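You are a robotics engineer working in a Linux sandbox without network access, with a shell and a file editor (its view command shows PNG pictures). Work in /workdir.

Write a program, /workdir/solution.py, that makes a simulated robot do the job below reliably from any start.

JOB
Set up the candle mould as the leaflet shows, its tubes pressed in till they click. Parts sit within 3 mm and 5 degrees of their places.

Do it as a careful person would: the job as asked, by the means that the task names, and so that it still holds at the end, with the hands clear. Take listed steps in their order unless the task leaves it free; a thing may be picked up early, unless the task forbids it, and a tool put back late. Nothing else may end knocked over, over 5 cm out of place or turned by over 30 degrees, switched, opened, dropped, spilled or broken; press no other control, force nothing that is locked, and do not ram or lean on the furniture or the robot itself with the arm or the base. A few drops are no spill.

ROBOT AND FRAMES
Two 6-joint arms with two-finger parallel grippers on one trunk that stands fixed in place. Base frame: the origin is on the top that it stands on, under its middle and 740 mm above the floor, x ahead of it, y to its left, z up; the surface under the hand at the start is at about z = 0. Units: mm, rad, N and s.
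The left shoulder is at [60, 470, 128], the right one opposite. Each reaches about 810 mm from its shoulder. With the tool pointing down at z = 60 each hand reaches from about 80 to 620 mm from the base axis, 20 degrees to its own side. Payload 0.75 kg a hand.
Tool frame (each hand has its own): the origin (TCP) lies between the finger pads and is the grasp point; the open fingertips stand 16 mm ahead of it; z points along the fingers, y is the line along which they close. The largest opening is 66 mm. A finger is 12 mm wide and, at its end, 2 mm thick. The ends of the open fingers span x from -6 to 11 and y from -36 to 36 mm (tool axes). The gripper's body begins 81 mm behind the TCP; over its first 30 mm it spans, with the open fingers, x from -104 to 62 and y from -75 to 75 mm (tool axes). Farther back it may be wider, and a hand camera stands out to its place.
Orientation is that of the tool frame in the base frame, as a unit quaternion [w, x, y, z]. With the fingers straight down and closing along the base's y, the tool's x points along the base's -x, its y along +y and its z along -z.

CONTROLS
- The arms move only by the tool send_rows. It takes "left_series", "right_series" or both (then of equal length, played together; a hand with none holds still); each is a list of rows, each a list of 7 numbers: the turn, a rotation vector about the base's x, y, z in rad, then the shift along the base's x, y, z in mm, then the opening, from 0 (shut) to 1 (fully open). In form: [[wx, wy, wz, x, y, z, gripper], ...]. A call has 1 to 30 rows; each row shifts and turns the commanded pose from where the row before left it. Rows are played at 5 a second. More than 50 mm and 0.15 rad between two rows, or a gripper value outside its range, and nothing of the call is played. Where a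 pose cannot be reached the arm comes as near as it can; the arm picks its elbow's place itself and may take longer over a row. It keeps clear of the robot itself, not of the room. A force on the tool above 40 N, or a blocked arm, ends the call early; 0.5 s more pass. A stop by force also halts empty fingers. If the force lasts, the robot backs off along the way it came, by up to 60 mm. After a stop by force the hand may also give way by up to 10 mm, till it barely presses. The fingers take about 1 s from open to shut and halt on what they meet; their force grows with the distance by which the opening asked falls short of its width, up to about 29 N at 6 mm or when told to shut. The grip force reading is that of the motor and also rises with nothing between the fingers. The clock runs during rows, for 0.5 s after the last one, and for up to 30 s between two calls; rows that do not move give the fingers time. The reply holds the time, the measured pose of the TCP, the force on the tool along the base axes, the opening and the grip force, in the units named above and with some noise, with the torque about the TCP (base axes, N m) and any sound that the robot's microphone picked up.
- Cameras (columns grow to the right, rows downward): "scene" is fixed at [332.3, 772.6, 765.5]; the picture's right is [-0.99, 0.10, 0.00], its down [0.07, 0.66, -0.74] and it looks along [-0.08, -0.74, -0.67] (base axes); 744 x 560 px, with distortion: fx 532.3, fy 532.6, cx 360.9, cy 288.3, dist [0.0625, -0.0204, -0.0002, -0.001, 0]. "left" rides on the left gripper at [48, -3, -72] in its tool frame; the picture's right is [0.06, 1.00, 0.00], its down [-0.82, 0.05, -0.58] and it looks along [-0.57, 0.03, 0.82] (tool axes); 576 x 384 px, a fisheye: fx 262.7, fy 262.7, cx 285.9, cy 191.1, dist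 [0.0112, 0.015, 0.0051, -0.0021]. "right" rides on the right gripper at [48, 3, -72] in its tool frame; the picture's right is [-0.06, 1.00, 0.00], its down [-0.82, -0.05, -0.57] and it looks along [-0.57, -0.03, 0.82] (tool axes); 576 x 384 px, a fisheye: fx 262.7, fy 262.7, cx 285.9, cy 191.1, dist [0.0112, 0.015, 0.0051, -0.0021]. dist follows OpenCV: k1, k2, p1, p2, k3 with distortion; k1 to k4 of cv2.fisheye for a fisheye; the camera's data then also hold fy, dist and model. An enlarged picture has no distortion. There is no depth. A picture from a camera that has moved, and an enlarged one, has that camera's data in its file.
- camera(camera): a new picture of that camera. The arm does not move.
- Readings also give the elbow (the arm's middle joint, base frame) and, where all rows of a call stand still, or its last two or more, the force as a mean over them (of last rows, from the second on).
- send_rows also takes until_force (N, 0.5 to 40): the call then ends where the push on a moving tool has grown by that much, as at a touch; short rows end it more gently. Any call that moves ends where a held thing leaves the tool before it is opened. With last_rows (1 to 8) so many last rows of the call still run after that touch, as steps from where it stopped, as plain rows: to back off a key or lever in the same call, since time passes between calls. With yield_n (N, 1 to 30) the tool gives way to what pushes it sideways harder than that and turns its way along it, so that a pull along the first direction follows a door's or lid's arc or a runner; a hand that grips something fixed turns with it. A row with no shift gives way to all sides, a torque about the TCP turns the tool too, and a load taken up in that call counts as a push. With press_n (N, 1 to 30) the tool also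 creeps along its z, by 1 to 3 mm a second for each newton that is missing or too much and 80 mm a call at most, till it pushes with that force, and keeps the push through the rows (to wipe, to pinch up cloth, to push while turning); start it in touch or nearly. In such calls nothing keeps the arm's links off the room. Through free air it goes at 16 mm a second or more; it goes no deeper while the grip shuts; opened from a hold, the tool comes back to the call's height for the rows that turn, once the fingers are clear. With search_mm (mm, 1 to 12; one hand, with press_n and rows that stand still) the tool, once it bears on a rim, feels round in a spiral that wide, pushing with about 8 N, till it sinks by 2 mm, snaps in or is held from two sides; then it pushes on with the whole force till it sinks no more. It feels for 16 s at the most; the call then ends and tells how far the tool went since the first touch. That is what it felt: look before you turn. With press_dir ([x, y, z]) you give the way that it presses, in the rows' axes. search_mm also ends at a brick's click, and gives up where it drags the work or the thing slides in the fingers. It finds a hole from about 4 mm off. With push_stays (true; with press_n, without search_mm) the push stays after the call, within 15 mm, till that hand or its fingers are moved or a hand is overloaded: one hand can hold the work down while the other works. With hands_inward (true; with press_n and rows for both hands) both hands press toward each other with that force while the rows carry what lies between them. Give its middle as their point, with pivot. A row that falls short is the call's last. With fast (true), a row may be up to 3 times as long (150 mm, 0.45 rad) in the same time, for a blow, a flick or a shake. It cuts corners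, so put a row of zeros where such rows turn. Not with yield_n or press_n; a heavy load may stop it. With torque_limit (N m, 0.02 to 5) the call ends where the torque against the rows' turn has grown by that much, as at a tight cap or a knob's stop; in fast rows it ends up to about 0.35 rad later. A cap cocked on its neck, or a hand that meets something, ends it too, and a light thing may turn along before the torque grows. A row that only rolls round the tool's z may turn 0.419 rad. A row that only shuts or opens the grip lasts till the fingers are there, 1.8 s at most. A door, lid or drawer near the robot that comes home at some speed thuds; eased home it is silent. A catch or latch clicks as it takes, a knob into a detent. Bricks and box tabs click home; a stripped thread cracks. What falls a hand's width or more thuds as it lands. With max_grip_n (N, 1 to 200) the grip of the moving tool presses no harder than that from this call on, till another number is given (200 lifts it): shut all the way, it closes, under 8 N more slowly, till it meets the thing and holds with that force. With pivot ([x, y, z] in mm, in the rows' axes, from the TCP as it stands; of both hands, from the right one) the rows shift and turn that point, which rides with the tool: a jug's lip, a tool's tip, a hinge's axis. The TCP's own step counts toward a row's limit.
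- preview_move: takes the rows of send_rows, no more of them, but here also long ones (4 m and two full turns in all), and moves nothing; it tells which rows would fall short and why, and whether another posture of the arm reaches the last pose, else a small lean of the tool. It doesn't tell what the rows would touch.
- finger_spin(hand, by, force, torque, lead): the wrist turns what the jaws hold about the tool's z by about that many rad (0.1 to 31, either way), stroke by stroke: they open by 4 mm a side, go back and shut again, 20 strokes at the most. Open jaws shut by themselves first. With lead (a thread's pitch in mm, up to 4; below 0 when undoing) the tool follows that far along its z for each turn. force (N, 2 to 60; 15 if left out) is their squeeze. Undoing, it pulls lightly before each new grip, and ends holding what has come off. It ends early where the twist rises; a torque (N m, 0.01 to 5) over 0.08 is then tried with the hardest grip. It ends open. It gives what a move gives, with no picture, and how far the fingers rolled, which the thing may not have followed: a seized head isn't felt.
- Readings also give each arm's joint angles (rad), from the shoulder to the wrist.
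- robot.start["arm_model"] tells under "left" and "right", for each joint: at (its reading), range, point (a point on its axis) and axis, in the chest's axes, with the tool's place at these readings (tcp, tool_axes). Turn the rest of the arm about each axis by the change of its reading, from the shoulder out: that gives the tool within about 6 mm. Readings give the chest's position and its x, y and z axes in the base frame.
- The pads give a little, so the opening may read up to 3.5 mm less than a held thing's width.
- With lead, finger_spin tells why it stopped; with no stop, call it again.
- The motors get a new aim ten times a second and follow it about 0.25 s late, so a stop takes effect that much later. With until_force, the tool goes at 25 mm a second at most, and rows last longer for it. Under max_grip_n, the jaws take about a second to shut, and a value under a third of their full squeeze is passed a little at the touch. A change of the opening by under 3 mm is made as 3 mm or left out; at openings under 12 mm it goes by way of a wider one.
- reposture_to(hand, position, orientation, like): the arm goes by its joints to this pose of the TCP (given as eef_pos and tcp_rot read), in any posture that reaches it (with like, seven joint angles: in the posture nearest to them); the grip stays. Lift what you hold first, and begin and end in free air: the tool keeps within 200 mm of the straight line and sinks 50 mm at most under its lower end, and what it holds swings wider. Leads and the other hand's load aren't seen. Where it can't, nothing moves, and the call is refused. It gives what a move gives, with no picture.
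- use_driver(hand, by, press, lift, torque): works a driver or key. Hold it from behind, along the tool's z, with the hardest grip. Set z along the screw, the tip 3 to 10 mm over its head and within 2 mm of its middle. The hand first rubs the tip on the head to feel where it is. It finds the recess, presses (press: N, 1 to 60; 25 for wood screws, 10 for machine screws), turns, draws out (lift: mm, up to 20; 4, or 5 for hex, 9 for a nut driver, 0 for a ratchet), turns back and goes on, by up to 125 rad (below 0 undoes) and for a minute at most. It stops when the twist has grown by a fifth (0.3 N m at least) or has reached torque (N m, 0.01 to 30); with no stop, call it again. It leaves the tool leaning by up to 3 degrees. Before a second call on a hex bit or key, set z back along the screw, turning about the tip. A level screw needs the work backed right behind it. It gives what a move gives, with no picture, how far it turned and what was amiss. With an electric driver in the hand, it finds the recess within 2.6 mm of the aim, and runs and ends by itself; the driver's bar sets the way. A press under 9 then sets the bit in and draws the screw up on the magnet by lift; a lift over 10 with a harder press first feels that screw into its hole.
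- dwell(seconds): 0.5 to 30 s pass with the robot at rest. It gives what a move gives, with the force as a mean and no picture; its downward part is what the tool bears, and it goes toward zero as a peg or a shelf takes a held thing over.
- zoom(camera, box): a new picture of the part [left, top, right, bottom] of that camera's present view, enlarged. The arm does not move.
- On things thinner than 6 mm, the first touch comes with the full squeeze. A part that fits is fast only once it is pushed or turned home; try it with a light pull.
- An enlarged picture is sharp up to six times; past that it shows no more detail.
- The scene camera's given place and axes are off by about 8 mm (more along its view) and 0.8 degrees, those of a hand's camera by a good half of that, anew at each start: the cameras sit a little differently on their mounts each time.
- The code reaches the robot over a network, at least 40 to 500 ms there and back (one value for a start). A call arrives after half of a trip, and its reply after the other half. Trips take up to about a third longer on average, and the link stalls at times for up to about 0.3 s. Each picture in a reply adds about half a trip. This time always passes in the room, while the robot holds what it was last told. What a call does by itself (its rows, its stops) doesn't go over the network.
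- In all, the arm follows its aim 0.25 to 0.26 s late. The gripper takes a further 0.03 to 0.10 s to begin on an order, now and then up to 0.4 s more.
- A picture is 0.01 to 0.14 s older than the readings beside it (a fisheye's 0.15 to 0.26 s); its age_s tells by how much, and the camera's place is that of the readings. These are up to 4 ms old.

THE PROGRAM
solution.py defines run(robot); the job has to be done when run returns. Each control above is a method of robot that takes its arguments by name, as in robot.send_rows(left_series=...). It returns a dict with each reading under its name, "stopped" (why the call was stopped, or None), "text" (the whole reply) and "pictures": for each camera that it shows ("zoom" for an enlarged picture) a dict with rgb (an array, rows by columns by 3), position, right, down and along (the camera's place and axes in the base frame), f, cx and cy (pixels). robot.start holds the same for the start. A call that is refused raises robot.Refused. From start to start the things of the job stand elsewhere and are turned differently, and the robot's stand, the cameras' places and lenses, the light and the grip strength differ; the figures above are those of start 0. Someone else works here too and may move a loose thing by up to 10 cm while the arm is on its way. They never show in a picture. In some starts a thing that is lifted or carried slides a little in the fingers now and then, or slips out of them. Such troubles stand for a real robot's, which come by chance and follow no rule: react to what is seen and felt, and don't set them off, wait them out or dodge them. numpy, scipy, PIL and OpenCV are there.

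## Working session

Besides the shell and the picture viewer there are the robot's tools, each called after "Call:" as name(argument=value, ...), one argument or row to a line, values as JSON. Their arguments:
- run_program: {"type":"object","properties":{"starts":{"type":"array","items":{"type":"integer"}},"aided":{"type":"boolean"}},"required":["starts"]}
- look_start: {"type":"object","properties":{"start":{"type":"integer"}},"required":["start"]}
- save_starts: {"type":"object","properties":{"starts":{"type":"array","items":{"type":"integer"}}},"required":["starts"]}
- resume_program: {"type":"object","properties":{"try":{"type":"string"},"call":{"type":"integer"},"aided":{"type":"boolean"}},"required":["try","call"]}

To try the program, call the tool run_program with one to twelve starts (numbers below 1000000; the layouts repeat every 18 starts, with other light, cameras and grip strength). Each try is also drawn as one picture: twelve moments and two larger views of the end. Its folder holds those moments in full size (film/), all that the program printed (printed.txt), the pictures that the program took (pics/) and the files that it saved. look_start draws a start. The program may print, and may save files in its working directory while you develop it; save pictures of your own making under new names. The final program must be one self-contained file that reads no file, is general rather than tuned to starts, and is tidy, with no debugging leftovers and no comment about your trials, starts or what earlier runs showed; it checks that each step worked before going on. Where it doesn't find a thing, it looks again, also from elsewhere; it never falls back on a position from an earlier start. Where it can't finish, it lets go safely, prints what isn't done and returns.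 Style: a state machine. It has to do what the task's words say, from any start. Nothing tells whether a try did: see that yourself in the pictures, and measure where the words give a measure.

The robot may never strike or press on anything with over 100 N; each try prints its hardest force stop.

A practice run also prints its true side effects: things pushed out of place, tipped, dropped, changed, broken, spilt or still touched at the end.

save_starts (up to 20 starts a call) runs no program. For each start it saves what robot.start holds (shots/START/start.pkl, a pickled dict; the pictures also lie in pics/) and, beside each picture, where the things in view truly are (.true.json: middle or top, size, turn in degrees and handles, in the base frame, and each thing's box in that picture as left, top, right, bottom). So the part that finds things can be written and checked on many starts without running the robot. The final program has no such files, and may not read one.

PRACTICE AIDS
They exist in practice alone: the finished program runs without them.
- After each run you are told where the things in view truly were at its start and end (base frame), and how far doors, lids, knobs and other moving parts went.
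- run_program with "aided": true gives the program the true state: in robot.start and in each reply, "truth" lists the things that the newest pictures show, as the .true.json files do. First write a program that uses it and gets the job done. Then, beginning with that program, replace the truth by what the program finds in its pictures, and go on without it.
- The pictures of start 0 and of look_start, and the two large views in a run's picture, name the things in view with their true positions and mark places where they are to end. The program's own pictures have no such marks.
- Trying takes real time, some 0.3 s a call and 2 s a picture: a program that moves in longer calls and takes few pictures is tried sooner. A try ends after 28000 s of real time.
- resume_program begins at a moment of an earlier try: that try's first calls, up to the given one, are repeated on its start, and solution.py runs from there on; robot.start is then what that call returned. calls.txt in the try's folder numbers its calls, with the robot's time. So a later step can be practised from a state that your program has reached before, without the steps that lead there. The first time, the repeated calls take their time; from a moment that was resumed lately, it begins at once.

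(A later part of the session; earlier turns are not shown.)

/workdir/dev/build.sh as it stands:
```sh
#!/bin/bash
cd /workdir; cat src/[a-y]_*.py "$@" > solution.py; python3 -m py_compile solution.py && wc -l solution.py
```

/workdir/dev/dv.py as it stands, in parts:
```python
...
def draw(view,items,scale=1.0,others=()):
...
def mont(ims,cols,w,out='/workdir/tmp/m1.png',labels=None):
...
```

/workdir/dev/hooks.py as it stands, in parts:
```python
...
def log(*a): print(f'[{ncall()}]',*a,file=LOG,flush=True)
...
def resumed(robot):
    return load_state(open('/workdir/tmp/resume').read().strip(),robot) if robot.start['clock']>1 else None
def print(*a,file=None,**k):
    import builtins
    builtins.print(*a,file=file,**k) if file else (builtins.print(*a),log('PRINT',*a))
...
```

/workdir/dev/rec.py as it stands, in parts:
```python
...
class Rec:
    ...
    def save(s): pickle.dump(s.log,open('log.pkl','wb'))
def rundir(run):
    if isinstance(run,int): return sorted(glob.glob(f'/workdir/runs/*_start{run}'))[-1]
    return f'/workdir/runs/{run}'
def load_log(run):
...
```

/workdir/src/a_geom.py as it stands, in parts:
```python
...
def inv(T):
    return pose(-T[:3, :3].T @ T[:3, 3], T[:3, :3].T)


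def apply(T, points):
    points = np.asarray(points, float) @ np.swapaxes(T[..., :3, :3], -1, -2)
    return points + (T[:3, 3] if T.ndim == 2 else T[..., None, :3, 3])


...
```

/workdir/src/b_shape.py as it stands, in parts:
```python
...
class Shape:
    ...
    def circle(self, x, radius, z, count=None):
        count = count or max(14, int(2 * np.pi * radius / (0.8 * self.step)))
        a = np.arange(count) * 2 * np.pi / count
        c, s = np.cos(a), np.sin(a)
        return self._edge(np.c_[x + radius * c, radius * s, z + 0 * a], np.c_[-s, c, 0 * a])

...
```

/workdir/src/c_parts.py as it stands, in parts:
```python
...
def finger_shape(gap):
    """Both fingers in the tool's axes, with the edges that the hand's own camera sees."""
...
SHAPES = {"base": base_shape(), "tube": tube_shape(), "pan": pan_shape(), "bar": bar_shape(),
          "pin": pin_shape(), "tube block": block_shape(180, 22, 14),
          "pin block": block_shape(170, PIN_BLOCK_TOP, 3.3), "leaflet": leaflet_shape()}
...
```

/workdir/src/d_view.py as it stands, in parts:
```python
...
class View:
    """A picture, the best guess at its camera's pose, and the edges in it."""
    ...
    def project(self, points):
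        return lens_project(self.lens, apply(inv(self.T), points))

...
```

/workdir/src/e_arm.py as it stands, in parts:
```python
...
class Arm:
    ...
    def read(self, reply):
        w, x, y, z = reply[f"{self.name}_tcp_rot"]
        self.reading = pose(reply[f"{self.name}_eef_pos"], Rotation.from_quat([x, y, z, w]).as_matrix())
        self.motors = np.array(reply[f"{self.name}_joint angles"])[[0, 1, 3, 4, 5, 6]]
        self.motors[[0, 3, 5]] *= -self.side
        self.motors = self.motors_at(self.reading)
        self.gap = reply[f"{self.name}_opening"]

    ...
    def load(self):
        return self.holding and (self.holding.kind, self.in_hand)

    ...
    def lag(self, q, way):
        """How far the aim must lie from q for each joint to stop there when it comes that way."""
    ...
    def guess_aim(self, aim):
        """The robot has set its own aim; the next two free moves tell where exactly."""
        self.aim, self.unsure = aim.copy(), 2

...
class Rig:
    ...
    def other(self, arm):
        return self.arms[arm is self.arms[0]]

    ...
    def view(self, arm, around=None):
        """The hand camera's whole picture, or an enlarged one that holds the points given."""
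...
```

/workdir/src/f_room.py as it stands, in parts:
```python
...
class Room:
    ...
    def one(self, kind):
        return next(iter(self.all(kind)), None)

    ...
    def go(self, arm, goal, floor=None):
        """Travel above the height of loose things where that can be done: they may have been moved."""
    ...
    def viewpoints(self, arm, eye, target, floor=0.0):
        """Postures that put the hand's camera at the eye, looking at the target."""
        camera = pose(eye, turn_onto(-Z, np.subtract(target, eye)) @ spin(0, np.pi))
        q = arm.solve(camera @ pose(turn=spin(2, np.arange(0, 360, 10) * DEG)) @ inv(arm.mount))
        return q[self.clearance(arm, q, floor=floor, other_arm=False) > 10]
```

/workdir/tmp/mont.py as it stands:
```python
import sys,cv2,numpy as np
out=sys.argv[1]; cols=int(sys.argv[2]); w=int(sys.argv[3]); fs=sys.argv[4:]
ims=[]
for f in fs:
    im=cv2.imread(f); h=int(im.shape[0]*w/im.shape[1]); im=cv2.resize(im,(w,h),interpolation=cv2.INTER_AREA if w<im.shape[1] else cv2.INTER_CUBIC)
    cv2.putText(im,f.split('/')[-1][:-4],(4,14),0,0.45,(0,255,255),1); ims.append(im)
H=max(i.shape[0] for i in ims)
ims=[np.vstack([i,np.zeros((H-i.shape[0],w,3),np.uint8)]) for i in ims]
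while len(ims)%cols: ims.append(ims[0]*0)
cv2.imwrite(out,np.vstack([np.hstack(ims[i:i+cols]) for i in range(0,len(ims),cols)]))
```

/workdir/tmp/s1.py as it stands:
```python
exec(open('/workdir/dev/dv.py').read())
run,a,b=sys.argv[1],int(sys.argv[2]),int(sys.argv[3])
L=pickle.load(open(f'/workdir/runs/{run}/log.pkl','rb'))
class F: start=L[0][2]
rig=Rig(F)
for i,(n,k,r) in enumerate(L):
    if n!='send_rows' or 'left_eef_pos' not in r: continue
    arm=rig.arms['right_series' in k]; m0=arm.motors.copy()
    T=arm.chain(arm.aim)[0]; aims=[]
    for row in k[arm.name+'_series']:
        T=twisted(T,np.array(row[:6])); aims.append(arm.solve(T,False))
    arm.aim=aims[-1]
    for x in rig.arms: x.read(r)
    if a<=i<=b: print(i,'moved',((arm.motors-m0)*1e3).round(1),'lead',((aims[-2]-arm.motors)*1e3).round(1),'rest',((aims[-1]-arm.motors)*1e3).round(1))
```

```bash
cd /workdir; cat runs/013_start56/out.txt | cut -c1-220 | grep -v "settle.* 0$"; tail -12 runs/013_start41/out.txt | cut -c1-220
```

```text
[0] >> survey 0s 
[43] [('base', 308, 53), ('leaflet', 696, 22), ('pin block', 521, 208), ('pin', 532, 268), ('pin', 515, 148), ('pin', 524, 208), ('tube block', 274, 324), ('pan', 196, -307), ('bar', 439, -155), ('tube', 414, 185), ('tub
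[43] >> choose 82s 
[46]    fit1 examine tube 0.90 n199 m0.56 [-0.  -0.  -1.3 -0.5 -3.4 -0.1]
[46]    fit2 examine tube 0.56 n199 m0.32 [ 0.  -0.  -1.3  0.2 -0.8  0.3]
[48]    fit3 examine tube 0.78 n199 m0.50 [-0.  -0.   0.1 -3.6 -1.8 -0.8]
[48]    fit4 examine tube 0.55 n198 m0.34 [ 0.  -0.  -0.  -3.7 -1.6 -0.7]
[50]    fit5 examine tube 0.52 n199 m0.30 [ 0.   0.  -0.5 -5.1 -0.  -0.4]
[50]    fit6 examine tube 0.78 n197 m0.48 [ 0.   0.  -0.6 -4.5  1.1 -0.3]
[50] >> take 119s ('left', 'tube', array([272., 495.,  15.]), -60.0, np.float64(6.3), np.float64(45.9))
[55]    fit7 measure tube 0.77 n223 m0.53 [ 0.   0.1  0.   1.3 -0.9  1.1]
[57]    fit8 measure tube 0.75 n220 m0.52 [-0.2 -0.3  0.1 -0.2  0.2 -1.1]
[59]    settle 2.2 -> [ 0.3 -0.8  0.8] [-0.1 -0.2 -0.1] 2
[61]    settle 1.9 -> [ 0.3  0.3 -0.3] [-0.1 -0.1 -0. ] 1
[64]    fit9 measure_held tube 0.73 n213 m0.54 [ 0.3  0.3 -0.1  0.5 -0.4  0.2]
[64] >> carry 146s 
[66] >> set_in 157s 
[68]    fit10 measure_held tube 0.83 n212 m0.59 [-0.8  0.5  0.  -0.9 -1.4  0. ]
[68]    fit11 measure base 0.88 n281 m0.66 [-0.1 -0.  -0.4 -0.8  0.4  1.4]
[73]    settle 2.3 -> [ 1.6 -1.3  1.4] [-0.1 -0.4 -0. ] 4
[74]    fit12 measure_held tube 0.84 n212 m0.59 [ 0.1 -0.1 -0.   0.1  0.2  0. ]
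[74]    fit13 measure base 0.87 n260 m0.65 [-0.1  0.  -0.3 -0.8  0.4  1.3]
[76]    fit14 measure_held tube 0.83 n212 m0.58 [-0.  -0.  -0.   0.1 -0.   0. ]
[76]    fit15 measure base 0.88 n264 m0.66 [-0.1 -0.  -0.4 -0.6  0.3  1.3]
[76]    lined [-0.1 -0.1  0.  -0.  -0.2 21. ] [0.3, 0.3, -0.8] 25.0 32.6 []
[77]    lowered True [-0.4  0.  -0.  -0.1 -1.9  1.2] [-2.5, 2.0, 0.0] 25.0 33.1 []
[77] >> press 173s 
[78]    push 14 [-0.   0.5  0.2 -0.2 -0.4 -0.4] [-2.22, 2.68, 10.34] 25.0 32.9 []
[79]    push 24 [-0.3  0.8  0.6 -0.5 -1.2 -0.8] [0.75, 0.05, 13.25] 25.0 33.0 []
[80]    push 31 [-0.2  0.9  0.6 -1.  -0.7 -2.1] [0.18, 1.79, 17.45] 25.0 33.2 ['heard: snap']
[81] >> release 181s 
[84]    fit16 measure base 0.90 n450 m0.68 [-0.1 -0.5 -0.3 -0.2  0.6  1.7]
[84]    fit17 measure tube 0.92 n206 m0.66 [-0.8  0.1  0.  -0.7  0.   1.2]
[84]    inspect True tube [-1.4  1.5 -0.  -1.4 -1.7  0.1]
[84] >> choose 185s 
[84] >> take 185s ('left', 'tube', array([413., 184.,  15.]), 0.0, np.float64(6.4), np.float64(45.9))
[91]    fit18 measure tube 0.79 n224 m0.49 [ 0.1  0.3  0.2  0.1 -0.5  0.7]
[93]    fit19 measure tube 0.79 n218 m0.50 [ 0.1  0.3  0.   0.4  0.1 -1. ]
[97]    settle 2.7 -> [-1.  -0.5 -0.2] [-0.1 -0.  -0.5] 4
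[99]    settle 2.4 -> [ 0.9 -0.3  0.6] [-0.2 -0.2  0.3] 1
[102]    fit20 measure_held tube 0.72 n213 m0.45 [-0.1 -0.4 -0.3 -0.3 -0.2  0.3]
[102] >> carry 217s 
[104] >> set_in 227s 
[106]    fit21 measure_held tube 0.81 n213 m0.57 [ 0.1 -0.  -0.   0.1  0.2  0. ]
[106]    fit22 measure base 0.94 n262 m0.67 [-0.1  0.2 -0.2 -1.2 -0.   1.3]
[111]    settle 1.1 -> [-0.1  0.4 -0.1] [ 0.1 -0.1 -0.1] 4
[112]    fit23 measure_held tube 0.80 n213 m0.57 [-0.1  0.   0.  -0.  -0.1 -0. ]
[112]    fit24 measure base 0.94 n252 m0.66 [-0.1  0.1 -0.1 -1.1 -0.2  1.6]
[112]    lined [ 0.1 -0.  -0.  -0.1  0.3 21.4] [2.1, -0.7, -2.6] 25.0 33.1 []
[113]    lowered True [-0.4 -0.   0.4  0.7 -0.4  1.3] [-0.2, 0.9, -0.8] 25.0 33.1 []
[113] >> press 241s 
[114]    push 14 [ 0.1  0.3  0.3 -0.2  0.2 -0.5] [1.18, -1.29, 8.28] 25.0 33.1 []
[115]    push 24 [ 0.1  0.2  0.5 -0.2  0.8 -1.8] [-0.92, 1.26, 13.93] 25.0 33.1 ['heard: snap']
[116] >> release 247s 
[119]    fit25 measure base 0.96 n399 m0.75 [-0.3  0.1 -0.2 -0.8 -0.1  1.5]
[119]    fit26 measure tube 0.92 n205 m0.63 [-0.9 -0.3  0.  -0.1 -1.3  0.7]
[119]    inspect True tube [-0.8 -0.  -0.   0.1 -0.6  0.5]
[119] >> choose 250s 
[119] >> take 250s ('left', 'tube', array([375., 289.,  14.]), 60.0, np.float64(6.9), np.float64(45.9))
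[126]    fit27 measure tube 0.75 n224 m0.53 [-0.   0.   0.2  1.6 -0.7  1.3]
[128]    fit28 measure tube 0.76 n220 m0.53 [ 0.2 -0.  -0.1 -0.2 -0.3 -0.3]
[130]    settle 1.6 -> [ 0.2 -0.2 -0.1] [-0.1  0.3  0.1] 2
[133]    settle 2.0 -> [-1.4  0.1 -0.2] [0.  0.1 0.1] 2
[136]    fit29 measure_held tube 0.75 n212 m0.51 [-0.5  0.1  0.1  0.4  0.8  0.2]
[136] >> carry 281s 
[138] >> set_in 292s 
[140]    fit30 measure_held tube 0.78 n212 m0.57 [ 0.1 -0.  -0.  -0.   0.2  0. ]
[140]    fit31 measure base 0.94 n198 m0.65 [-0.4  0.1 -0.  -0.5 -0.5  2.4]
[144]    settle 1.4 -> [-0.2  0.   0. ] [ 0.1 -0.1 -0.2] 3
[145]    fit32 measure_held tube 0.79 n212 m0.57 [-0.  -0.  -0.   0.1 -0.  -0. ]
[145]    fit33 measure base 0.96 n180 m0.65 [-0.3  0.1 -0.2 -1.2 -0.3  1.7]
[145]    lined [-0.  -0.1  0.   0.5 -0.1 22.4] [2.0, -0.8, -3.3] 25.0 32.9 []
[146]    lowered True [-0.2 -0.3  0.3  1.4 -0.9  1.4] [-0.4, -0.8, -0.9] 25.0 33.4 []
[146] >> press 305s 
[147]    push 14 [ 0.   0.3  0.  -0.5  0.1 -0.5] [0.25, -0.27, 7.62] 25.0 33.2 []
[148]    push 24 [ 0.1  0.4  0.2 -0.5  0.5 -0.8] [-1.73, 0.42, 13.34] 25.0 33.1 []
[149]    push 31 [ 0.4  0.2  0.2 -0.5  1.2 -2.5] [-1.88, -0.81, 18.03] 25.1 33.0 ['heard: snap']
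[150] >> release 313s 
[153]    fit34 measure base 0.86 n324 m0.65 [-0.4  0.3 -0.1 -1.6 -0.7  1.7]
[153]    fit35 measure tube 0.79 n206 m0.56 [-0.8 -0.1  0.  -0.9 -1.1  1.9]
[153]    inspect True tube [-0.5 -0.3 -0.   0.2 -0.1  1. ]
[153] >> choose 316s 
[157]    fit36 examine pan 0.93 n582 m0.71 [0.  0.  0.1 0.3 0.  2.4]
[157]    fit37 examine pan 0.84 n294 m0.61 [ 0.   0.   0.2 -0.4  0.7 -1.4]
[157] >> take 331s ('right', 'pan', array([ 196., -307.,   12.]), 0.0, np.float64(8.9), np.float64(66.0))
[161]    fit38 measure pan 0.95 n440 m0.70 [ 0.1  0.2  0.  -0.1 -0.3 -0.2]
[163]    fit39 measure pan 0.97 n432 m0.71 [ 0.1 -0.1 -0.  -0.2  0.5 -0.1]
[164]    settle 2.6 -> [-0.7  0.1 -0.2] [ 0.   0.2 -0.1] 1
[168]    fit40 measure_held pan 0.94 n426 m0.68 [-0.1 -0.3  0.2  0.3 -0.1 -0.5]
[168] >> carry 347s 
[169] >> set_in 353s 
[171]    fit41 measure_held pan 0.88 n426 m0.66 [ 0.1  0.2 -0.  -0.  -0.2  0.2]
[171]    fit42 measure stand 0.84 n237 m0.57 [-0.1  0.1 -0.  -0.7 -1.3  0.6]
[173]    settle 1.7 -> [ 0.3 -0.3 -0.9] [-0.1 -0.1 -0.1] 1
[174]    fit43 measure_held pan 0.87 n425 m0.65 [ 0.  -0.   0.   0.   0.1  0.1]
[174]    fit44 measure stand 0.65 n193 m0.48 [ 0.4 -0.1  1.1 -1.7 -0.6  0.4]
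[177]    settle 1.3 -> [-0.3  0.4  0.9] [ 0.1  0.1 -0.1] 2
[178]    fit45 measure_held pan 0.86 n426 m0.65 [-0.   0.2 -0.  -0.  -0.1 -0.1]
[178]    fit46 measure stand 0.69 n196 m0.49 [ 0.  -0.2 -0.  -0.4 -1.4  0.4]
[183]    settle 2.4 -> [-0.8  0.3  0.1] [0.1 0.3 0.1] 4
[184]    fit47 measure_held pan 0.87 n426 m0.65 [ 0.  -0.3 -0.   0.1  0.   0.1]
[184]    fit48 measure stand 0.64 n195 m0.46 [ 0.5 -0.1  0.  -0.4 -0.5  0.3]
[184]    lined [-0.3 -0.1  0.  -0.9  0.4 11.3] [2.1, 5.2, -1.0] 53.6 33.5 []
[185]    lowered True [ 0.1 -0.   0.  -0.1 -0.2  0.6] [0.6, 1.9, -0.5] 53.6 32.5 []
[185] >> release 374s 
[188]    fit49 measure stand 0.66 n251 m0.44 [-0.7 -1.6 -0.2  4.2 -2.6  1.9]
[188]    fit50 measure pan 0.89 n417 m0.67 [-0.3 -0.3  0.1  0.7  0.1  0.3]
[188]    inspect True pan [ 1.   1.2  0.3 -0.4 -0.7 -0.6]
[188] >> choose 378s 
[190]    fit51 examine bar 1.00 n252 m0.81 [ 0.   0.  -0.   0.2 -0.1  1.1]
[190]    fit52 examine bar 0.55 n191 m0.46 [-0.  -0.  -0.  -0.9  0.2  0.2]
[190]    fit53 examine bar 0.56 n191 m0.46 [-0.  -0.  -0.  -0.4 -1.1  0.2]
[190]    fit54 examine bar 0.94 n228 m0.74 [ 0.  -0.  -0.   0.2 -0.1  1.4]
[190] >> take 382s ('right', 'bar', array([ 439., -155.,   11.]), 0.0, np.float64(10.1), np.float64(36.1))
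[196]    fit55 measure bar 1.00 n270 m0.80 [ 0.1  0.2  0.1 -0.5 -0.3 -0.8]
[198]    fit56 measure bar 0.99 n272 m0.78 [-0.5 -0.2 -0.   0.2 -0.2  0. ]
[200]    settle 5.7 -> [-0.5 -0.2 -0.2] [0.1 0.2 0.2] 2
[202]    settle 3.6 -> [ 0.5  0.2 -0.5] [-0.   0.1  0. ] 1
[205]    fit57 measure_held bar 0.99 n242 m0.76 [-0.   0.3 -0.  -1.  -0.4 -0.8]
[205] >> carry 412s 
[207] >> set_in 427s 
[209]    fit58 measure_held bar 0.97 n240 m0.75 [ 0.5 -0.1 -0.1  0.1  0.2  0.8]
[209]    fit59 measure pan 0.93 n197 m0.67 [-0.2 -0.2 -0.4 -0.3 -0.9  1.7]
[211]    settle 1.4 -> [-0.1  0.4  0.1] [ 0.1  0.  -0. ] 1
[212]    fit60 measure_held bar 0.97 n240 m0.75 [-0.  -0.1  0.   0.   0.  -0. ]
[212]    fit61 measure pan 0.93 n193 m0.67 [-0.2 -0.3 -0.4 -0.2 -1.2  1.5]
[212]    lined [ 0.1 -0.   0.  -0.2  0.7 16.2] [3.4, 6.7, 2.3] 15.2 32.8 []
[213]    lowered True [ 0.2 -0.2  0.   0.2 -0.1  1.7] [3.2, 4.6, 2.6] 15.2 33.2 []
[213] >> release 436s 
[216]    fit62 measure pan 0.88 n324 m0.66 [-0.5 -0.6 -0.4  0.2 -0.4  2. ]
[216]    fit63 measure bar 0.99 n269 m0.78 [-1.2 -0.2  0.1  0.5  0.3 -1.8]
[216]    inspect True bar [-0.6 -0.1  0.1  0.4 -0.7 -0.6]
[216] >> choose 439s 
[216] >> take 439s ('left', 'pin', array([532., 268., 144.]), 60.0, np.float64(8.1), np.float64(35.6))
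[223]    fit64 measure pin 0.99 n84 m0.64 [ 0.2  1.4  0.  -4.5  1.4  0.4]
[225]    fit65 measure pin 0.98 n99 m0.65 [ 0.1 -0.  -0.   0.2  0.1  0.1]
[227]    settle 2.3 -> [0.4 0.2 0.3] [ 0.1 -0.2 -0.1] 2
[230]    settle 3.2 -> [0.2 0.2 0.8] [-0. -0.  0.] 2
[233]    fit66 measure_held pin 0.97 n119 m0.67 [ 0.1 -0.2 -0.1  0.4  0.6 -0.5]
[233] >> carry 473s 
[234] >> set_in 477s 
[236]    fit67 measure_held pin 0.94 n126 m0.67 [-0.1  0.1  0.1 -0.3 -0.3  0.2]
[236]    fit68 measure bar 0.97 n221 m0.71 [-0.2  0.5 -0.5 -0.1  2.5  4.3]
[241]    settle 3.7 -> [-1.5 -0.2  0.4] [-0.   0.2 -0.1] 4
[242]    fit69 measure_held pin 0.94 n130 m0.67 [ 0.1  0.1  0.  -0.3  0.3  0. ]
[242]    fit70 measure bar 0.99 n172 m0.71 [-0.2  0.  -0.5 -0.   2.3  4.3]
[247]    settle 1.2 -> [-1.8 -0.1 -0.9] [ 0.   0.3 -0.2] 4
[248]    fit71 measure_held pin 0.92 n130 m0.64 [-0.   0.   0.  -0.1 -0.   0.1]
[248]    fit72 measure bar 0.98 n175 m0.71 [-0.2  0.  -0.5  0.2  2.4  4. ]
[250]    fit73 measure_held pin 0.95 n126 m0.68 [-0.1 -0.  -0.   0.1 -0.3  0. ]
[250]    fit74 measure bar 0.98 n177 m0.71 [-0.2  0.  -0.5 -0.   2.4  4.1]
[250]    lined [ -0.1   0.    0.    0.2  -0.9 134.7] [0.3, -1.6, 0.6] 14.3 32.6 []
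[253]    lowered True [ 0.  -0.1 -0.6 -2.2  0.6  1.3] [-1.5, -0.4, -1.5] 14.2 33.1 []
[253] >> release 506s 
[256]    fit75 measure bar 0.99 n149 m0.71 [-0.3 -0.2  0.1 -1.7  2.4  3.8]
[256]    fit76 measure pin 0.94 n53 m0.52 [-0.8 -0.8  0.   1.6 -1.3  0. ]
[256]    inspect True pin [-0.7 -0.7  0.   1.4 -0.5  1.7]
[256] >> choose 510s 
[256] >> take 510s ('left', 'pin', array([524., 208., 145.]), 0.0, np.float64(8.3), np.float64(35.6))
[262]    fit77 measure pin 0.94 n85 m0.62 [ 0.3  1.4  0.  -4.3  2.1  0.7]
[264]    fit78 measure pin 0.98 n100 m0.66 [ 0.1 -0.  -0.   0.  -0.2 -0.2]
[265]    settle 2.0 -> [-0.1  0.3 -0. ] [-0.1  0.2 -0. ] 1
[267]    settle 2.0 -> [-0.   0.5 -1.8] [-0.   0.2  0.3] 1
[270]    fit79 measure_held pin 0.96 n114 m0.65 [ 0.1  0.2  0.  -0.6  0.6 -0.3]
[270] >> carry 532s 
[271] >> set_in 537s 
[273]    fit80 measure_held pin 0.94 n131 m0.67 [-0.2  0.2  0.1 -0.5 -0.4  0.2]
[273]    fit81 measure bar 0.96 n135 m0.68 [ 0.1  0.   0.2 -1.6  1.7  2.9]
[276]    settle 1.9 -> [ 0.1 -0.1  0.3] [-0.   0.1  0.3] 2
[277]    fit82 measure_held pin 0.93 n129 m0.65 [-0.1  0.1  0.  -0.2 -0.2  0. ]
[277]    fit83 measure bar 0.96 n137 m0.67 [-0.2 -0.   0.2 -1.6  1.9  3.6]
[277]    lined [  0.2   0.2  -0.   -0.1   0.1 135.6] [2.1, -4.2, 1.8] 14.3 33.0 []
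[278]    lowered False [ -0.6  -0.7  -0.1   1.9  -0.3 124.7] [1.2, -0.7, 2.6] 14.3 32.8 []
[278] PRINT set_in: the pin does not go in
[278] >> recover 547s 
[278] END real 417 cpu 65 heard [(80, 'heard: snap'), (115, 'heard: snap'), (149, 'heard: snap')]
[94]    fit18 measure tube 0.77 n224 m0.53 [-0.   0.  -0.2 -0.3 -0.9  1.4]
[96]    fit19 measure tube 0.74 n218 m0.50 [ 0.3 -0.1 -0.1 -0.1 -0.  -0.9]
[97]    settle 2.5 -> [0.  0.1 0.4] [-0.2  0.1  0.1] 1
[98]    settle 1.2 -> [ 0.7  0.7 -0.6] [-0.  -0.   0.5] 0
[101]    fit20 measure_held tube 0.73 n213 m0.52 [-0.3  0.1 -0.1  0.2  0.9  0.3]
[101] >> carry 249s 
[103] >> set_in 259s 
[105]    fit21 measure_held tube 0.19 n216 m0.10 [ 4.2 -4.8  0.2  9.9  8.2 -1.3]
[105]    fit22 measure_held tube 0.38 n193 m0.20 [  1.   -1.4   0.1  13.7   8.1 -15.9]
[105] PRINT set_in: the tube is not in the hand as it should be
[105] >> recover 260s 
[105] END real 196 cpu 43 heard [(83, 'heard: snap')]
```

```bash
cd /workdir; d=runs/013_start56/fits; python3 tmp/mont.py tmp/m1.png 3 620 $d/48.jpg $d/49.jpg $d/61.jpg $d/73.jpg $d/76.jpg runs/013_start41/fits/22.jpg
```

```text
(no output)
```

View /workdir/tmp/m1.png

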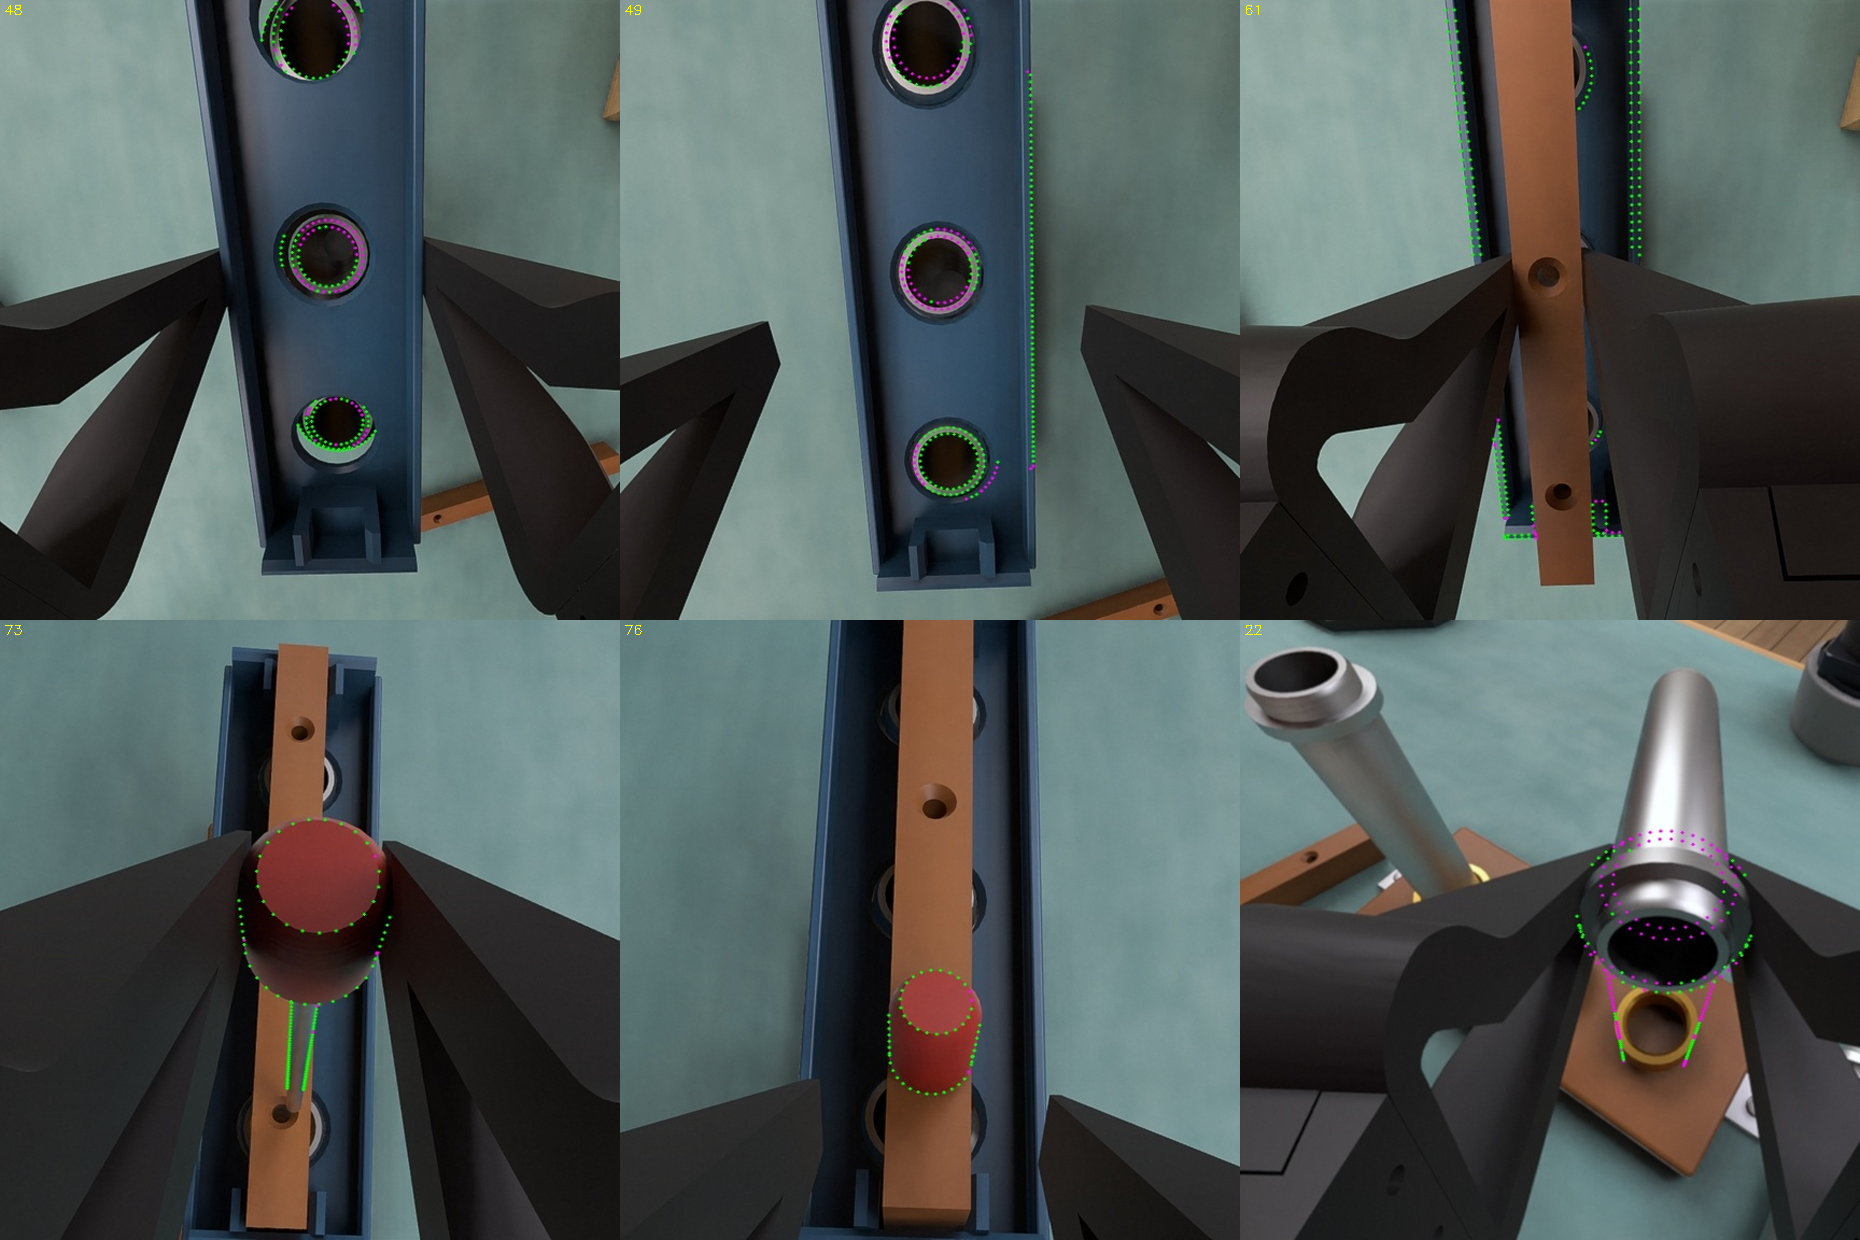

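```bash
cd /workdir; python3 - <<'E'
import pickle
L=pickle.load(open('runs/013_start41/log.pkl','rb'))
for i in range(98,len(L)):
    n,k,r=L[i]
    if n=='send_rows':
        h='left' if 'left_series' in k else 'right'
        print(i,h,{a:r.get(h+a) for a in ('_eef_pos','_opening','_grip_force','_wrist_force','_joint angles')},r['clock'], len(k[h+'_series']))
E
grep ">> take" runs/013_start41/out.txt; ls runs/013_start41/film;  python3 tmp/mont.py tmp/m1.png 3 620 runs/013_start41/fits/20.jpg runs/013_start41/film/1[01]*.png
```

```text
98 left {'_eef_pos': [193.5, 210.1, 22.0], '_opening': 46.1, '_grip_force': 0.0, '_wrist_force': [1.2, 0.1, -1.9], '_joint angles': [0.846, -0.051, 0.0, 2.48, 0.698, 0.597, -1.63]} 245.0 6
99 left {'_eef_pos': [193.1, 210.5, 21.9], '_opening': 25.0, '_grip_force': 32.9, '_wrist_force': [0.8, 0.5, 0.0], '_joint angles': [0.846, -0.051, 0.0, 2.48, 0.695, 0.6, -1.628]} 246.7 3
100 left {'_eef_pos': [192.0, 211.5, 62.4], '_opening': 25.0, '_grip_force': 32.5, '_wrist_force': [-3.8, 4.3, -0.6], '_joint angles': [0.846, -0.169, 0.0, 2.426, 0.562, 0.747, -1.461]} 249.2 9
102 left {'_eef_pos': [242.2, 103.1, 180.6], '_opening': 25.9, '_grip_force': 33.5, '_wrist_force': [-5.4, 5.4, -2.4], '_joint angles': [0.724, 0.209, 0.0, 1.716, 0.892, 1.459, 0.216]} 254.5 17
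103 left {'_eef_pos': [317.9, 12.4, 157.2], '_opening': 25.9, '_grip_force': 33.1, '_wrist_force': [0.1, 0.2, -1.7], '_joint angles': [0.723, 0.815, 0.0, 0.925, 1.086, 1.792, 1.218]} 258.6 17
104 left {'_eef_pos': [317.2, 14.8, 135.2], '_opening': 25.9, '_grip_force': 32.8, '_wrist_force': [-3.2, 3.0, -2.8], '_joint angles': [0.724, 0.826, 0.0, 0.97, 1.056, 1.765, 1.175]} 260.5 6
[52] >> take 144s ('right', 'tube', array([166.,  -1.,  17.]), -60.0, np.float64(5.8), np.float64(45.9))
[87] >> take 216s ('left', 'tube', array([188., 186.,  15.]), 60.0, np.float64(6.1), np.float64(45.9))
00_0s.png
01_18s.png
02_36s.png
03_49s.png
04_71s.png
05_83s.png
06_105s.png
07_140s.png
08_174s.png
09_195s.png
10_236s.png
11_261s.png
```

View /workdir/tmp/m1.png

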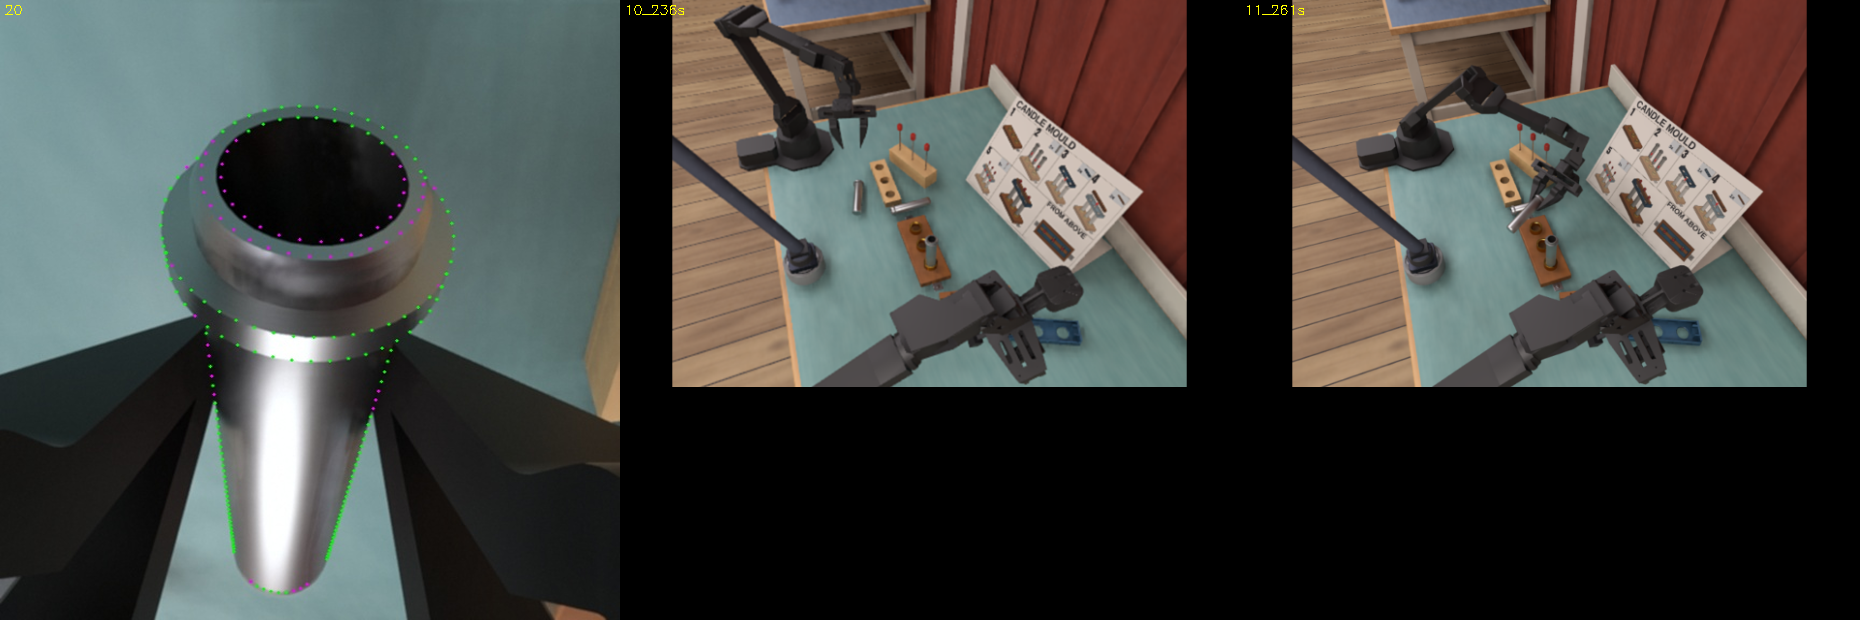

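```bash
cd /workdir; python3 tmp/s1.py 013_start56 274 278;  python3 tmp/s1.py 013_start56 249 253; cat > dev/x3.py <<'E'
def run(robot):
    R=REC[0]=Rec(robot)
    try:
        J=resumed(R); rig=J.rig
        for a in rig.arms: a.read(robot.start)
        arm=J.plan.arm; arm.guess_aim(arm.motors+arm.lag(arm.q,0))
        bar=J.room.one('bar'); c=bar.middle
        rig.view(arm,np.array([c+d for d in (X*15,-X*15,Y*15,-Y*15)]))
        o=rig.other(arm)
        for eye in ((c+(-170,-60,60)),):
            q=J.room.viewpoints(o,eye,c,60); log(len(q))
            q=q[np.argmin(np.abs(q-o.q).sum(1))]; J.room.go(o,q,60)
            rig.view(o,np.array([c+d for d in (X*25,-X*25,Y*25,-Y*25,Z*25,-Z*25)]))
            rig.view(o,np.array([c+d for d in (X*25,-X*25,Y*100,-Y*100,Z*140,-Z*25)]))
    except Exception: log(traceback.format_exc())
    finally: R.save()
E
echo /workdir/runs/013_start56/state_271.pkl > tmp/resume; ls runs/013_start56/*.pkl | tail -30 | tr '\n' ' '; dev/build.sh dev/hooks.py dev/x3.py
```

```text
274 moved [ 1.2 14.3  6.8 -1.3  5.5 -2.8] lead [ -5.8 -13.6   1.8  -4.8  -3.9  -9. ] rest [ -5.7 -22.9  -4.1  -4.9  -5.1  -5.2]
275 moved [-1.1 -0.2 -2.1  0.7  2.   0.3] lead [-10.4 -32.3  -9.1  -3.8  -8.5 -10.8] rest [ -4.7 -23.6  -3.3  -5.5  -7.4  -6.6]
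276 moved [-0.8 -2.4  0.2  2.4 -5.2 -8.1] lead [ -4.1 -30.9  -3.7  -5.6  -5.1  -4.1] rest [ -4.1 -21.8  -3.6  -7.5  -3.4   0.4]
278 moved [  3.5 -12.9  58.9 -28.3 -48.2  54.2] lead [ -8.  -23.5  10.2  -5.7  -9.4  -4.8] rest [ -8.  -14.6   4.4  -3.8  -8.2  -8.7]
249 moved [ 0.3  1.1 -1.9  1.9 -3.5  2.6] lead [  3.7  -9.7 -13.7   0.6  -0.8  -2.4] rest [ -1.2 -19.   -7.6  -1.7   0.2  -6.4]
251 moved [  0.3  -4.3  51.6 -19.2 -33.6  47.4] lead [ -2.2 -26.    4.4  -1.6  -7.3  -8.8] rest [ -2.2 -16.8  -1.8   0.8  -6.3 -13. ]
252 moved [ -0.6   7.6 108.2 -37.6 -83.3  82.3] lead [-1.6 -8.6 -0.3 -9.5 -1.4 -1.1] rest [ -1.6 -17.8  -6.7  -7.1  -0.4  -5.2]
253 moved [  -0.1   71.6  212.8 -178.8 -172.2  288.2] lead [-1.5 -9.2 -0.4 -2.5 -7.1 -9.8] rest [ -1.5 -18.6  -6.5  -0.2  -6.  -14. ]
runs/013_start56/log.pkl runs/013_start56/state_104.pkl runs/013_start56/state_113.pkl runs/013_start56/state_116.pkl runs/013_start56/state_119.pkl runs/013_start56/state_138.pkl runs/013_start56/state_146.pkl runs/013_start56/state_150.pkl runs/013_start56/state_153.pkl runs/013_start56/state_157.pkl runs/013_start56/state_169.pkl runs/013_start56/state_185.pkl runs/013_start56/state_188.pkl runs/013_start56/state_190.pkl runs/013_start56/state_207.pkl runs/013_start56/state_213.pkl runs/013_start56/state_216.pkl runs/013_start56/state_234.pkl runs/013_start56/state_253.pkl runs/013_start56/state_256.pkl runs/013_start56/state_271.pkl runs/013_start56/state_43.pkl runs/013_start56/state_50.pkl runs/013_start56/state_66.pkl runs/013_start56/state_77.pkl runs/013_start56/state_81.pkl runs/013_start56/state_84.pkl 1967 solution.py
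```

Call:
resume_program(
  try="013_start56",
  call=278,
)

```text
start 56: the program ran to its end; ended at 553 s after 4 calls; force stops 0; side effects: cm pin2 is still touched; picture: runs/014_start56/film.png
truly, at the start (base frame, mm): pouring pan middle [194.0, -308.0, 13.0], turned 135.0 degrees; wick bar middle [438.0, -158.0, 9.0], turned -161.0 degrees; wick pin middle [536.0, 261.0, 79.0], turned -99.0 degrees; wick pin middle [526.0, 201.0, 79.0], turned -99.0 degrees; wick pin middle [517.0, 142.0, 79.0], turned -99.0 degrees; mould tube middle [418.0, 178.0, 14.0], turned -110.0 degrees; mould tube middle [281.0, 491.0, 14.0], turned 47.0 degrees; mould tube middle [381.0, 284.0, 14.0], turned 167.0 degrees; tube block middle [280.0, 320.0, 11.0], turned -90.0 degrees; pin block middle [525.0, 202.0, 25.0], turned -99.0 degrees; leaflet middle [700.0, 19.0, 133.0], turned -93.0 degrees
truly, at the end (base frame, mm): pouring pan middle [309.0, 50.0, 147.0], turned 90.0 degrees; wick bar middle [309.0, 49.0, 158.0], turned -90.0 degrees; wick pin middle [308.0, 109.0, 111.0], turned -83.0 degrees; wick pin middle [308.0, 49.0, 234.0], turned -82.0 degrees; wick pin middle [516.0, 143.0, 79.0], turned -99.0 degrees; mould tube middle [310.0, 50.0, 80.0], turned 1.0 degrees; mould tube middle [310.0, -10.0, 80.0], turned -30.0 degrees; mould tube middle [310.0, 110.0, 80.0], turned 16.0 degrees; tube block middle [280.0, 320.0, 11.0], turned -90.0 degrees; pin block middle [524.0, 203.0, 25.0], turned -99.0 degrees; leaflet middle [700.0, 19.0, 133.0], turned -93.0 degrees
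```

```bash
cd /workdir; cat runs/014_start56/out.txt; ls runs/014_start56/pics | tail -8; python3 tmp/mont.py tmp/m1.png 3 640 $(ls runs/014_start56/pics/*zoom.png | tail -3)
```

```text
[1] 25
319_zoom.json
319_zoom.png
321_zoom.json
321_zoom.png
322_zoom.json
322_zoom.png
```

View /workdir/tmp/m1.png

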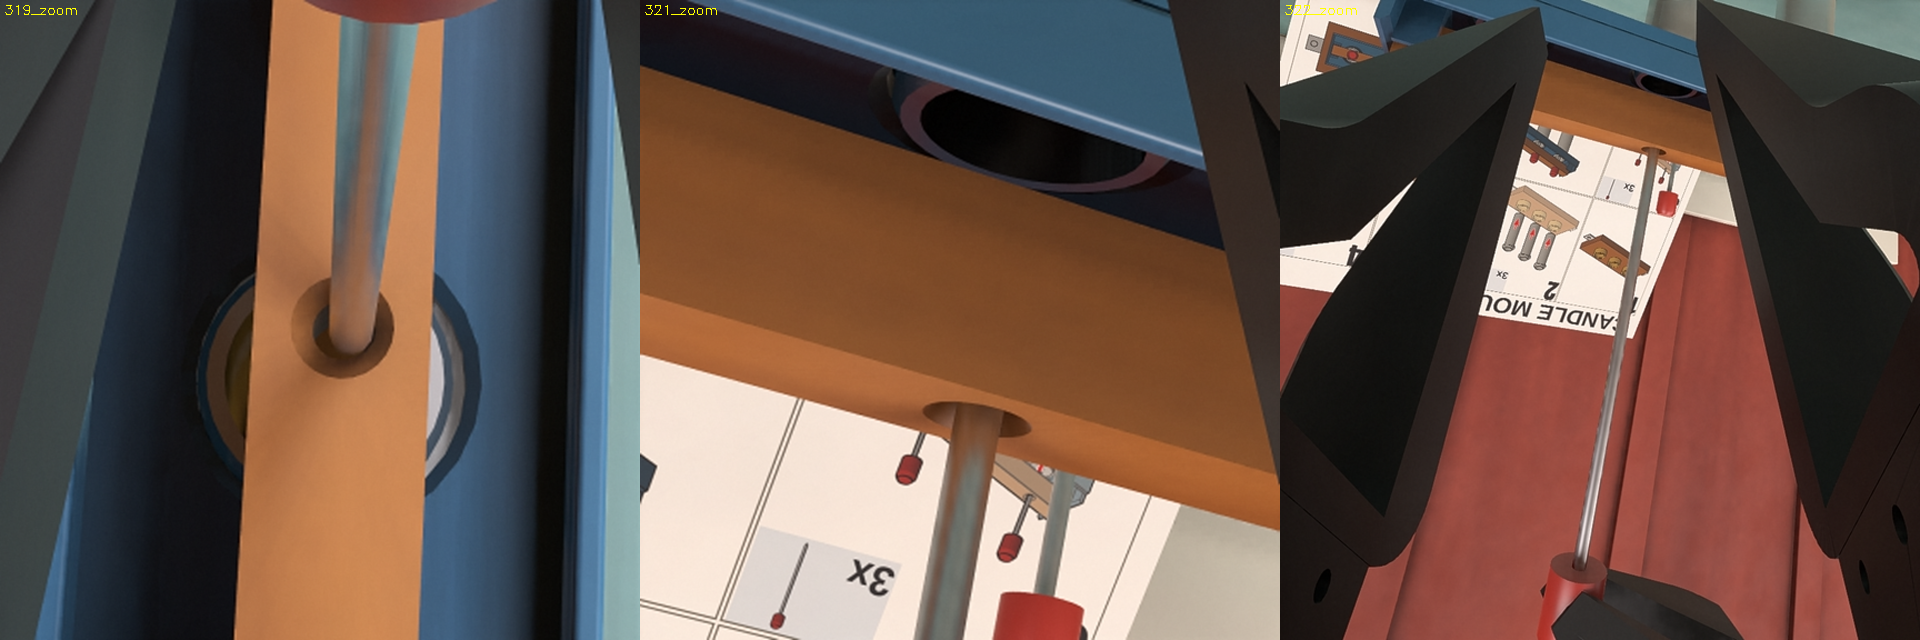

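```bash
cd /workdir; cat >> dev/dv.py <<'E'
def load_fit(run,n,L=None):
    d=pickle.load(open(f'{rundir(run)}/fits/{n}.pkl','rb')); L=L or load_log(run)
    pic=[p for nn,k,r in L[:d['call']+1] for p in r['pictures'].values()][-1]
    v=View(pic,d['cam']); v.tool=d['tool']; v.gap=d['gap']; v.fingers=(finger_shape(v.gap),v.tool)
    d['others']=[(v.fingers[0] if k=='fingers' else SHAPES[k],T) for k,T in d['others']]; d['view']=v; d['shape']=SHAPES.get(d['kind'])
    return d
E
cat > tmp/s2.py <<'E'
exec(open('/workdir/dev/dv.py').read())
L=load_log('013_start56'); ims=[]
for a,b in ((73,74),(82,83)):
    p,q=load_fit('013_start56',a,L),load_fit('013_start56',b,L); v=p['view']
    S=3; im=draw(v,[(p['shape'],p['T']),(q['shape'],q['T'])],S,[v.fingers])
    for z in (0,-5): 
        c=(v.project(apply(p['T'],Z*z))+.5)*S; cv2.circle(im,tuple(c.astype(int)),3,(0,0,255),-1)
    print(v.rgb.shape,apply(inv(q['T']),p['T'][:3,3]),apply(inv(q['T']),v.eye))
    c=c.astype(int); im=np.pad(im,((400,400),(400,400),(0,0))); ims.append(im[c[1]:c[1]+700,c[0]+100:c[0]+700])
mont(ims,2,700)
E
python3 tmp/s2.py
```

```text
(576, 576, 3) [59.23  3.11 22.36] [ 93.32   0.95 243.51]
(576, 576, 3) [ 0.11  3.08 23.29] [ 33.36   0.98 241.93]
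```

View /workdir/tmp/m1.png

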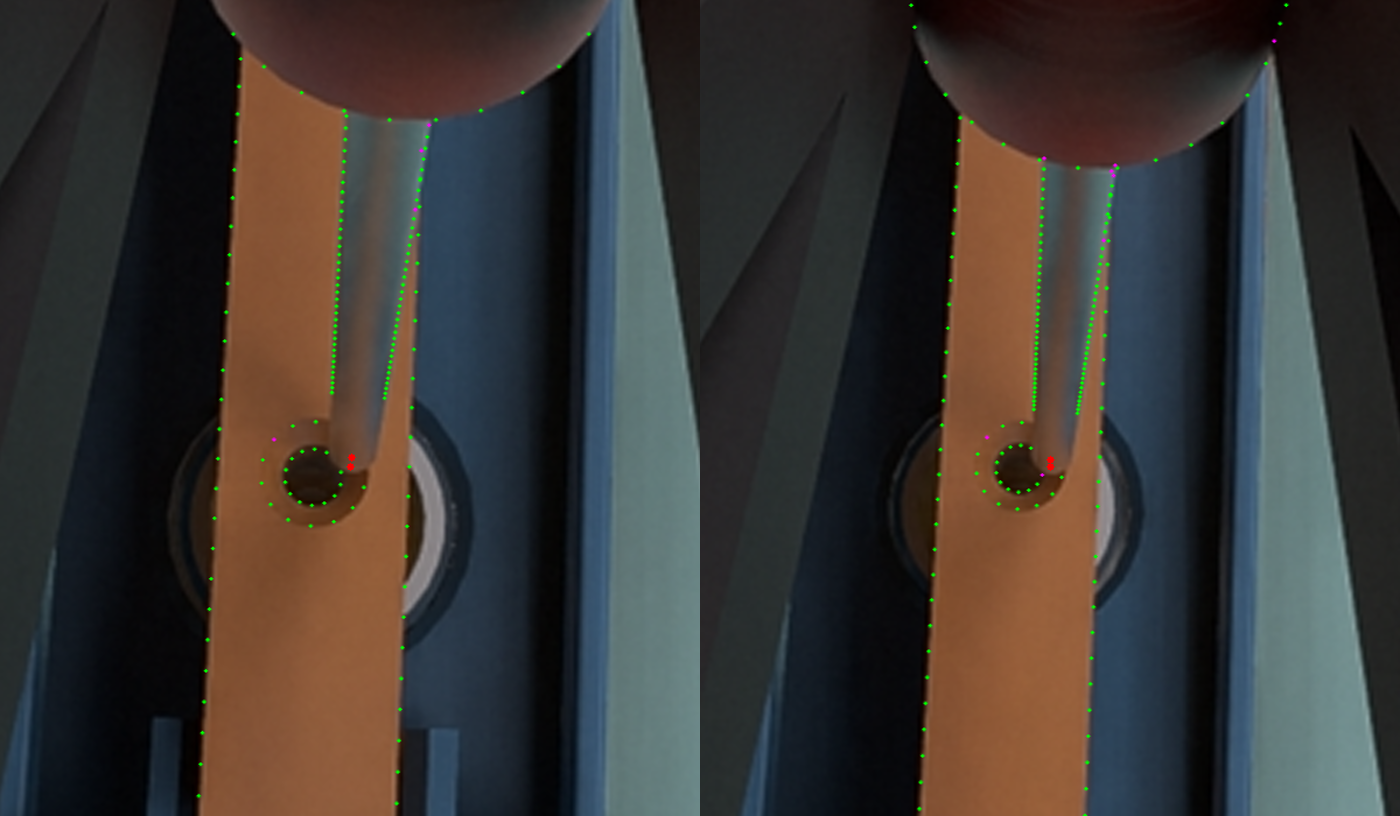

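```bash
cd /workdir; cat > tmp/s3.py <<'E'
exec(open('/workdir/dev/dv.py').read())
L=load_log('013_start56'); ims=[]
def crop(v,im,S,P,m=25):
    uv=v.project(P); lo=np.maximum((uv.min(0)-m)*S,0).astype(int); hi=((uv.max(0)+m)*S).astype(int); n=max(hi-lo); im=np.pad(im,((0,n),(0,n),(0,0))); return im[lo[1]:lo[1]+n,lo[0]:lo[0]+n]
ring=lambda x,r,z: np.array([(x+r*np.cos(a),r*np.sin(a),z) for a in np.arange(12)/2])
for n,P in ((12,ring(0,17,116)),(17,ring(0,17,116)),(12,ring(0,17,2)),(48,ring(0,17,140)),(50,ring(0,17,3)),(39,ring(0,17,3))):
    p=load_fit('013_start56',n,L); v=p['view']; S=3
    im=draw(v,[(p['shape'],p['T'])],S,p['others']); ims.append(crop(v,im,S,apply(p['T'],P),12))
mont(ims,3,600)
E
python3 tmp/s3.py
```

```text
(no output)
```

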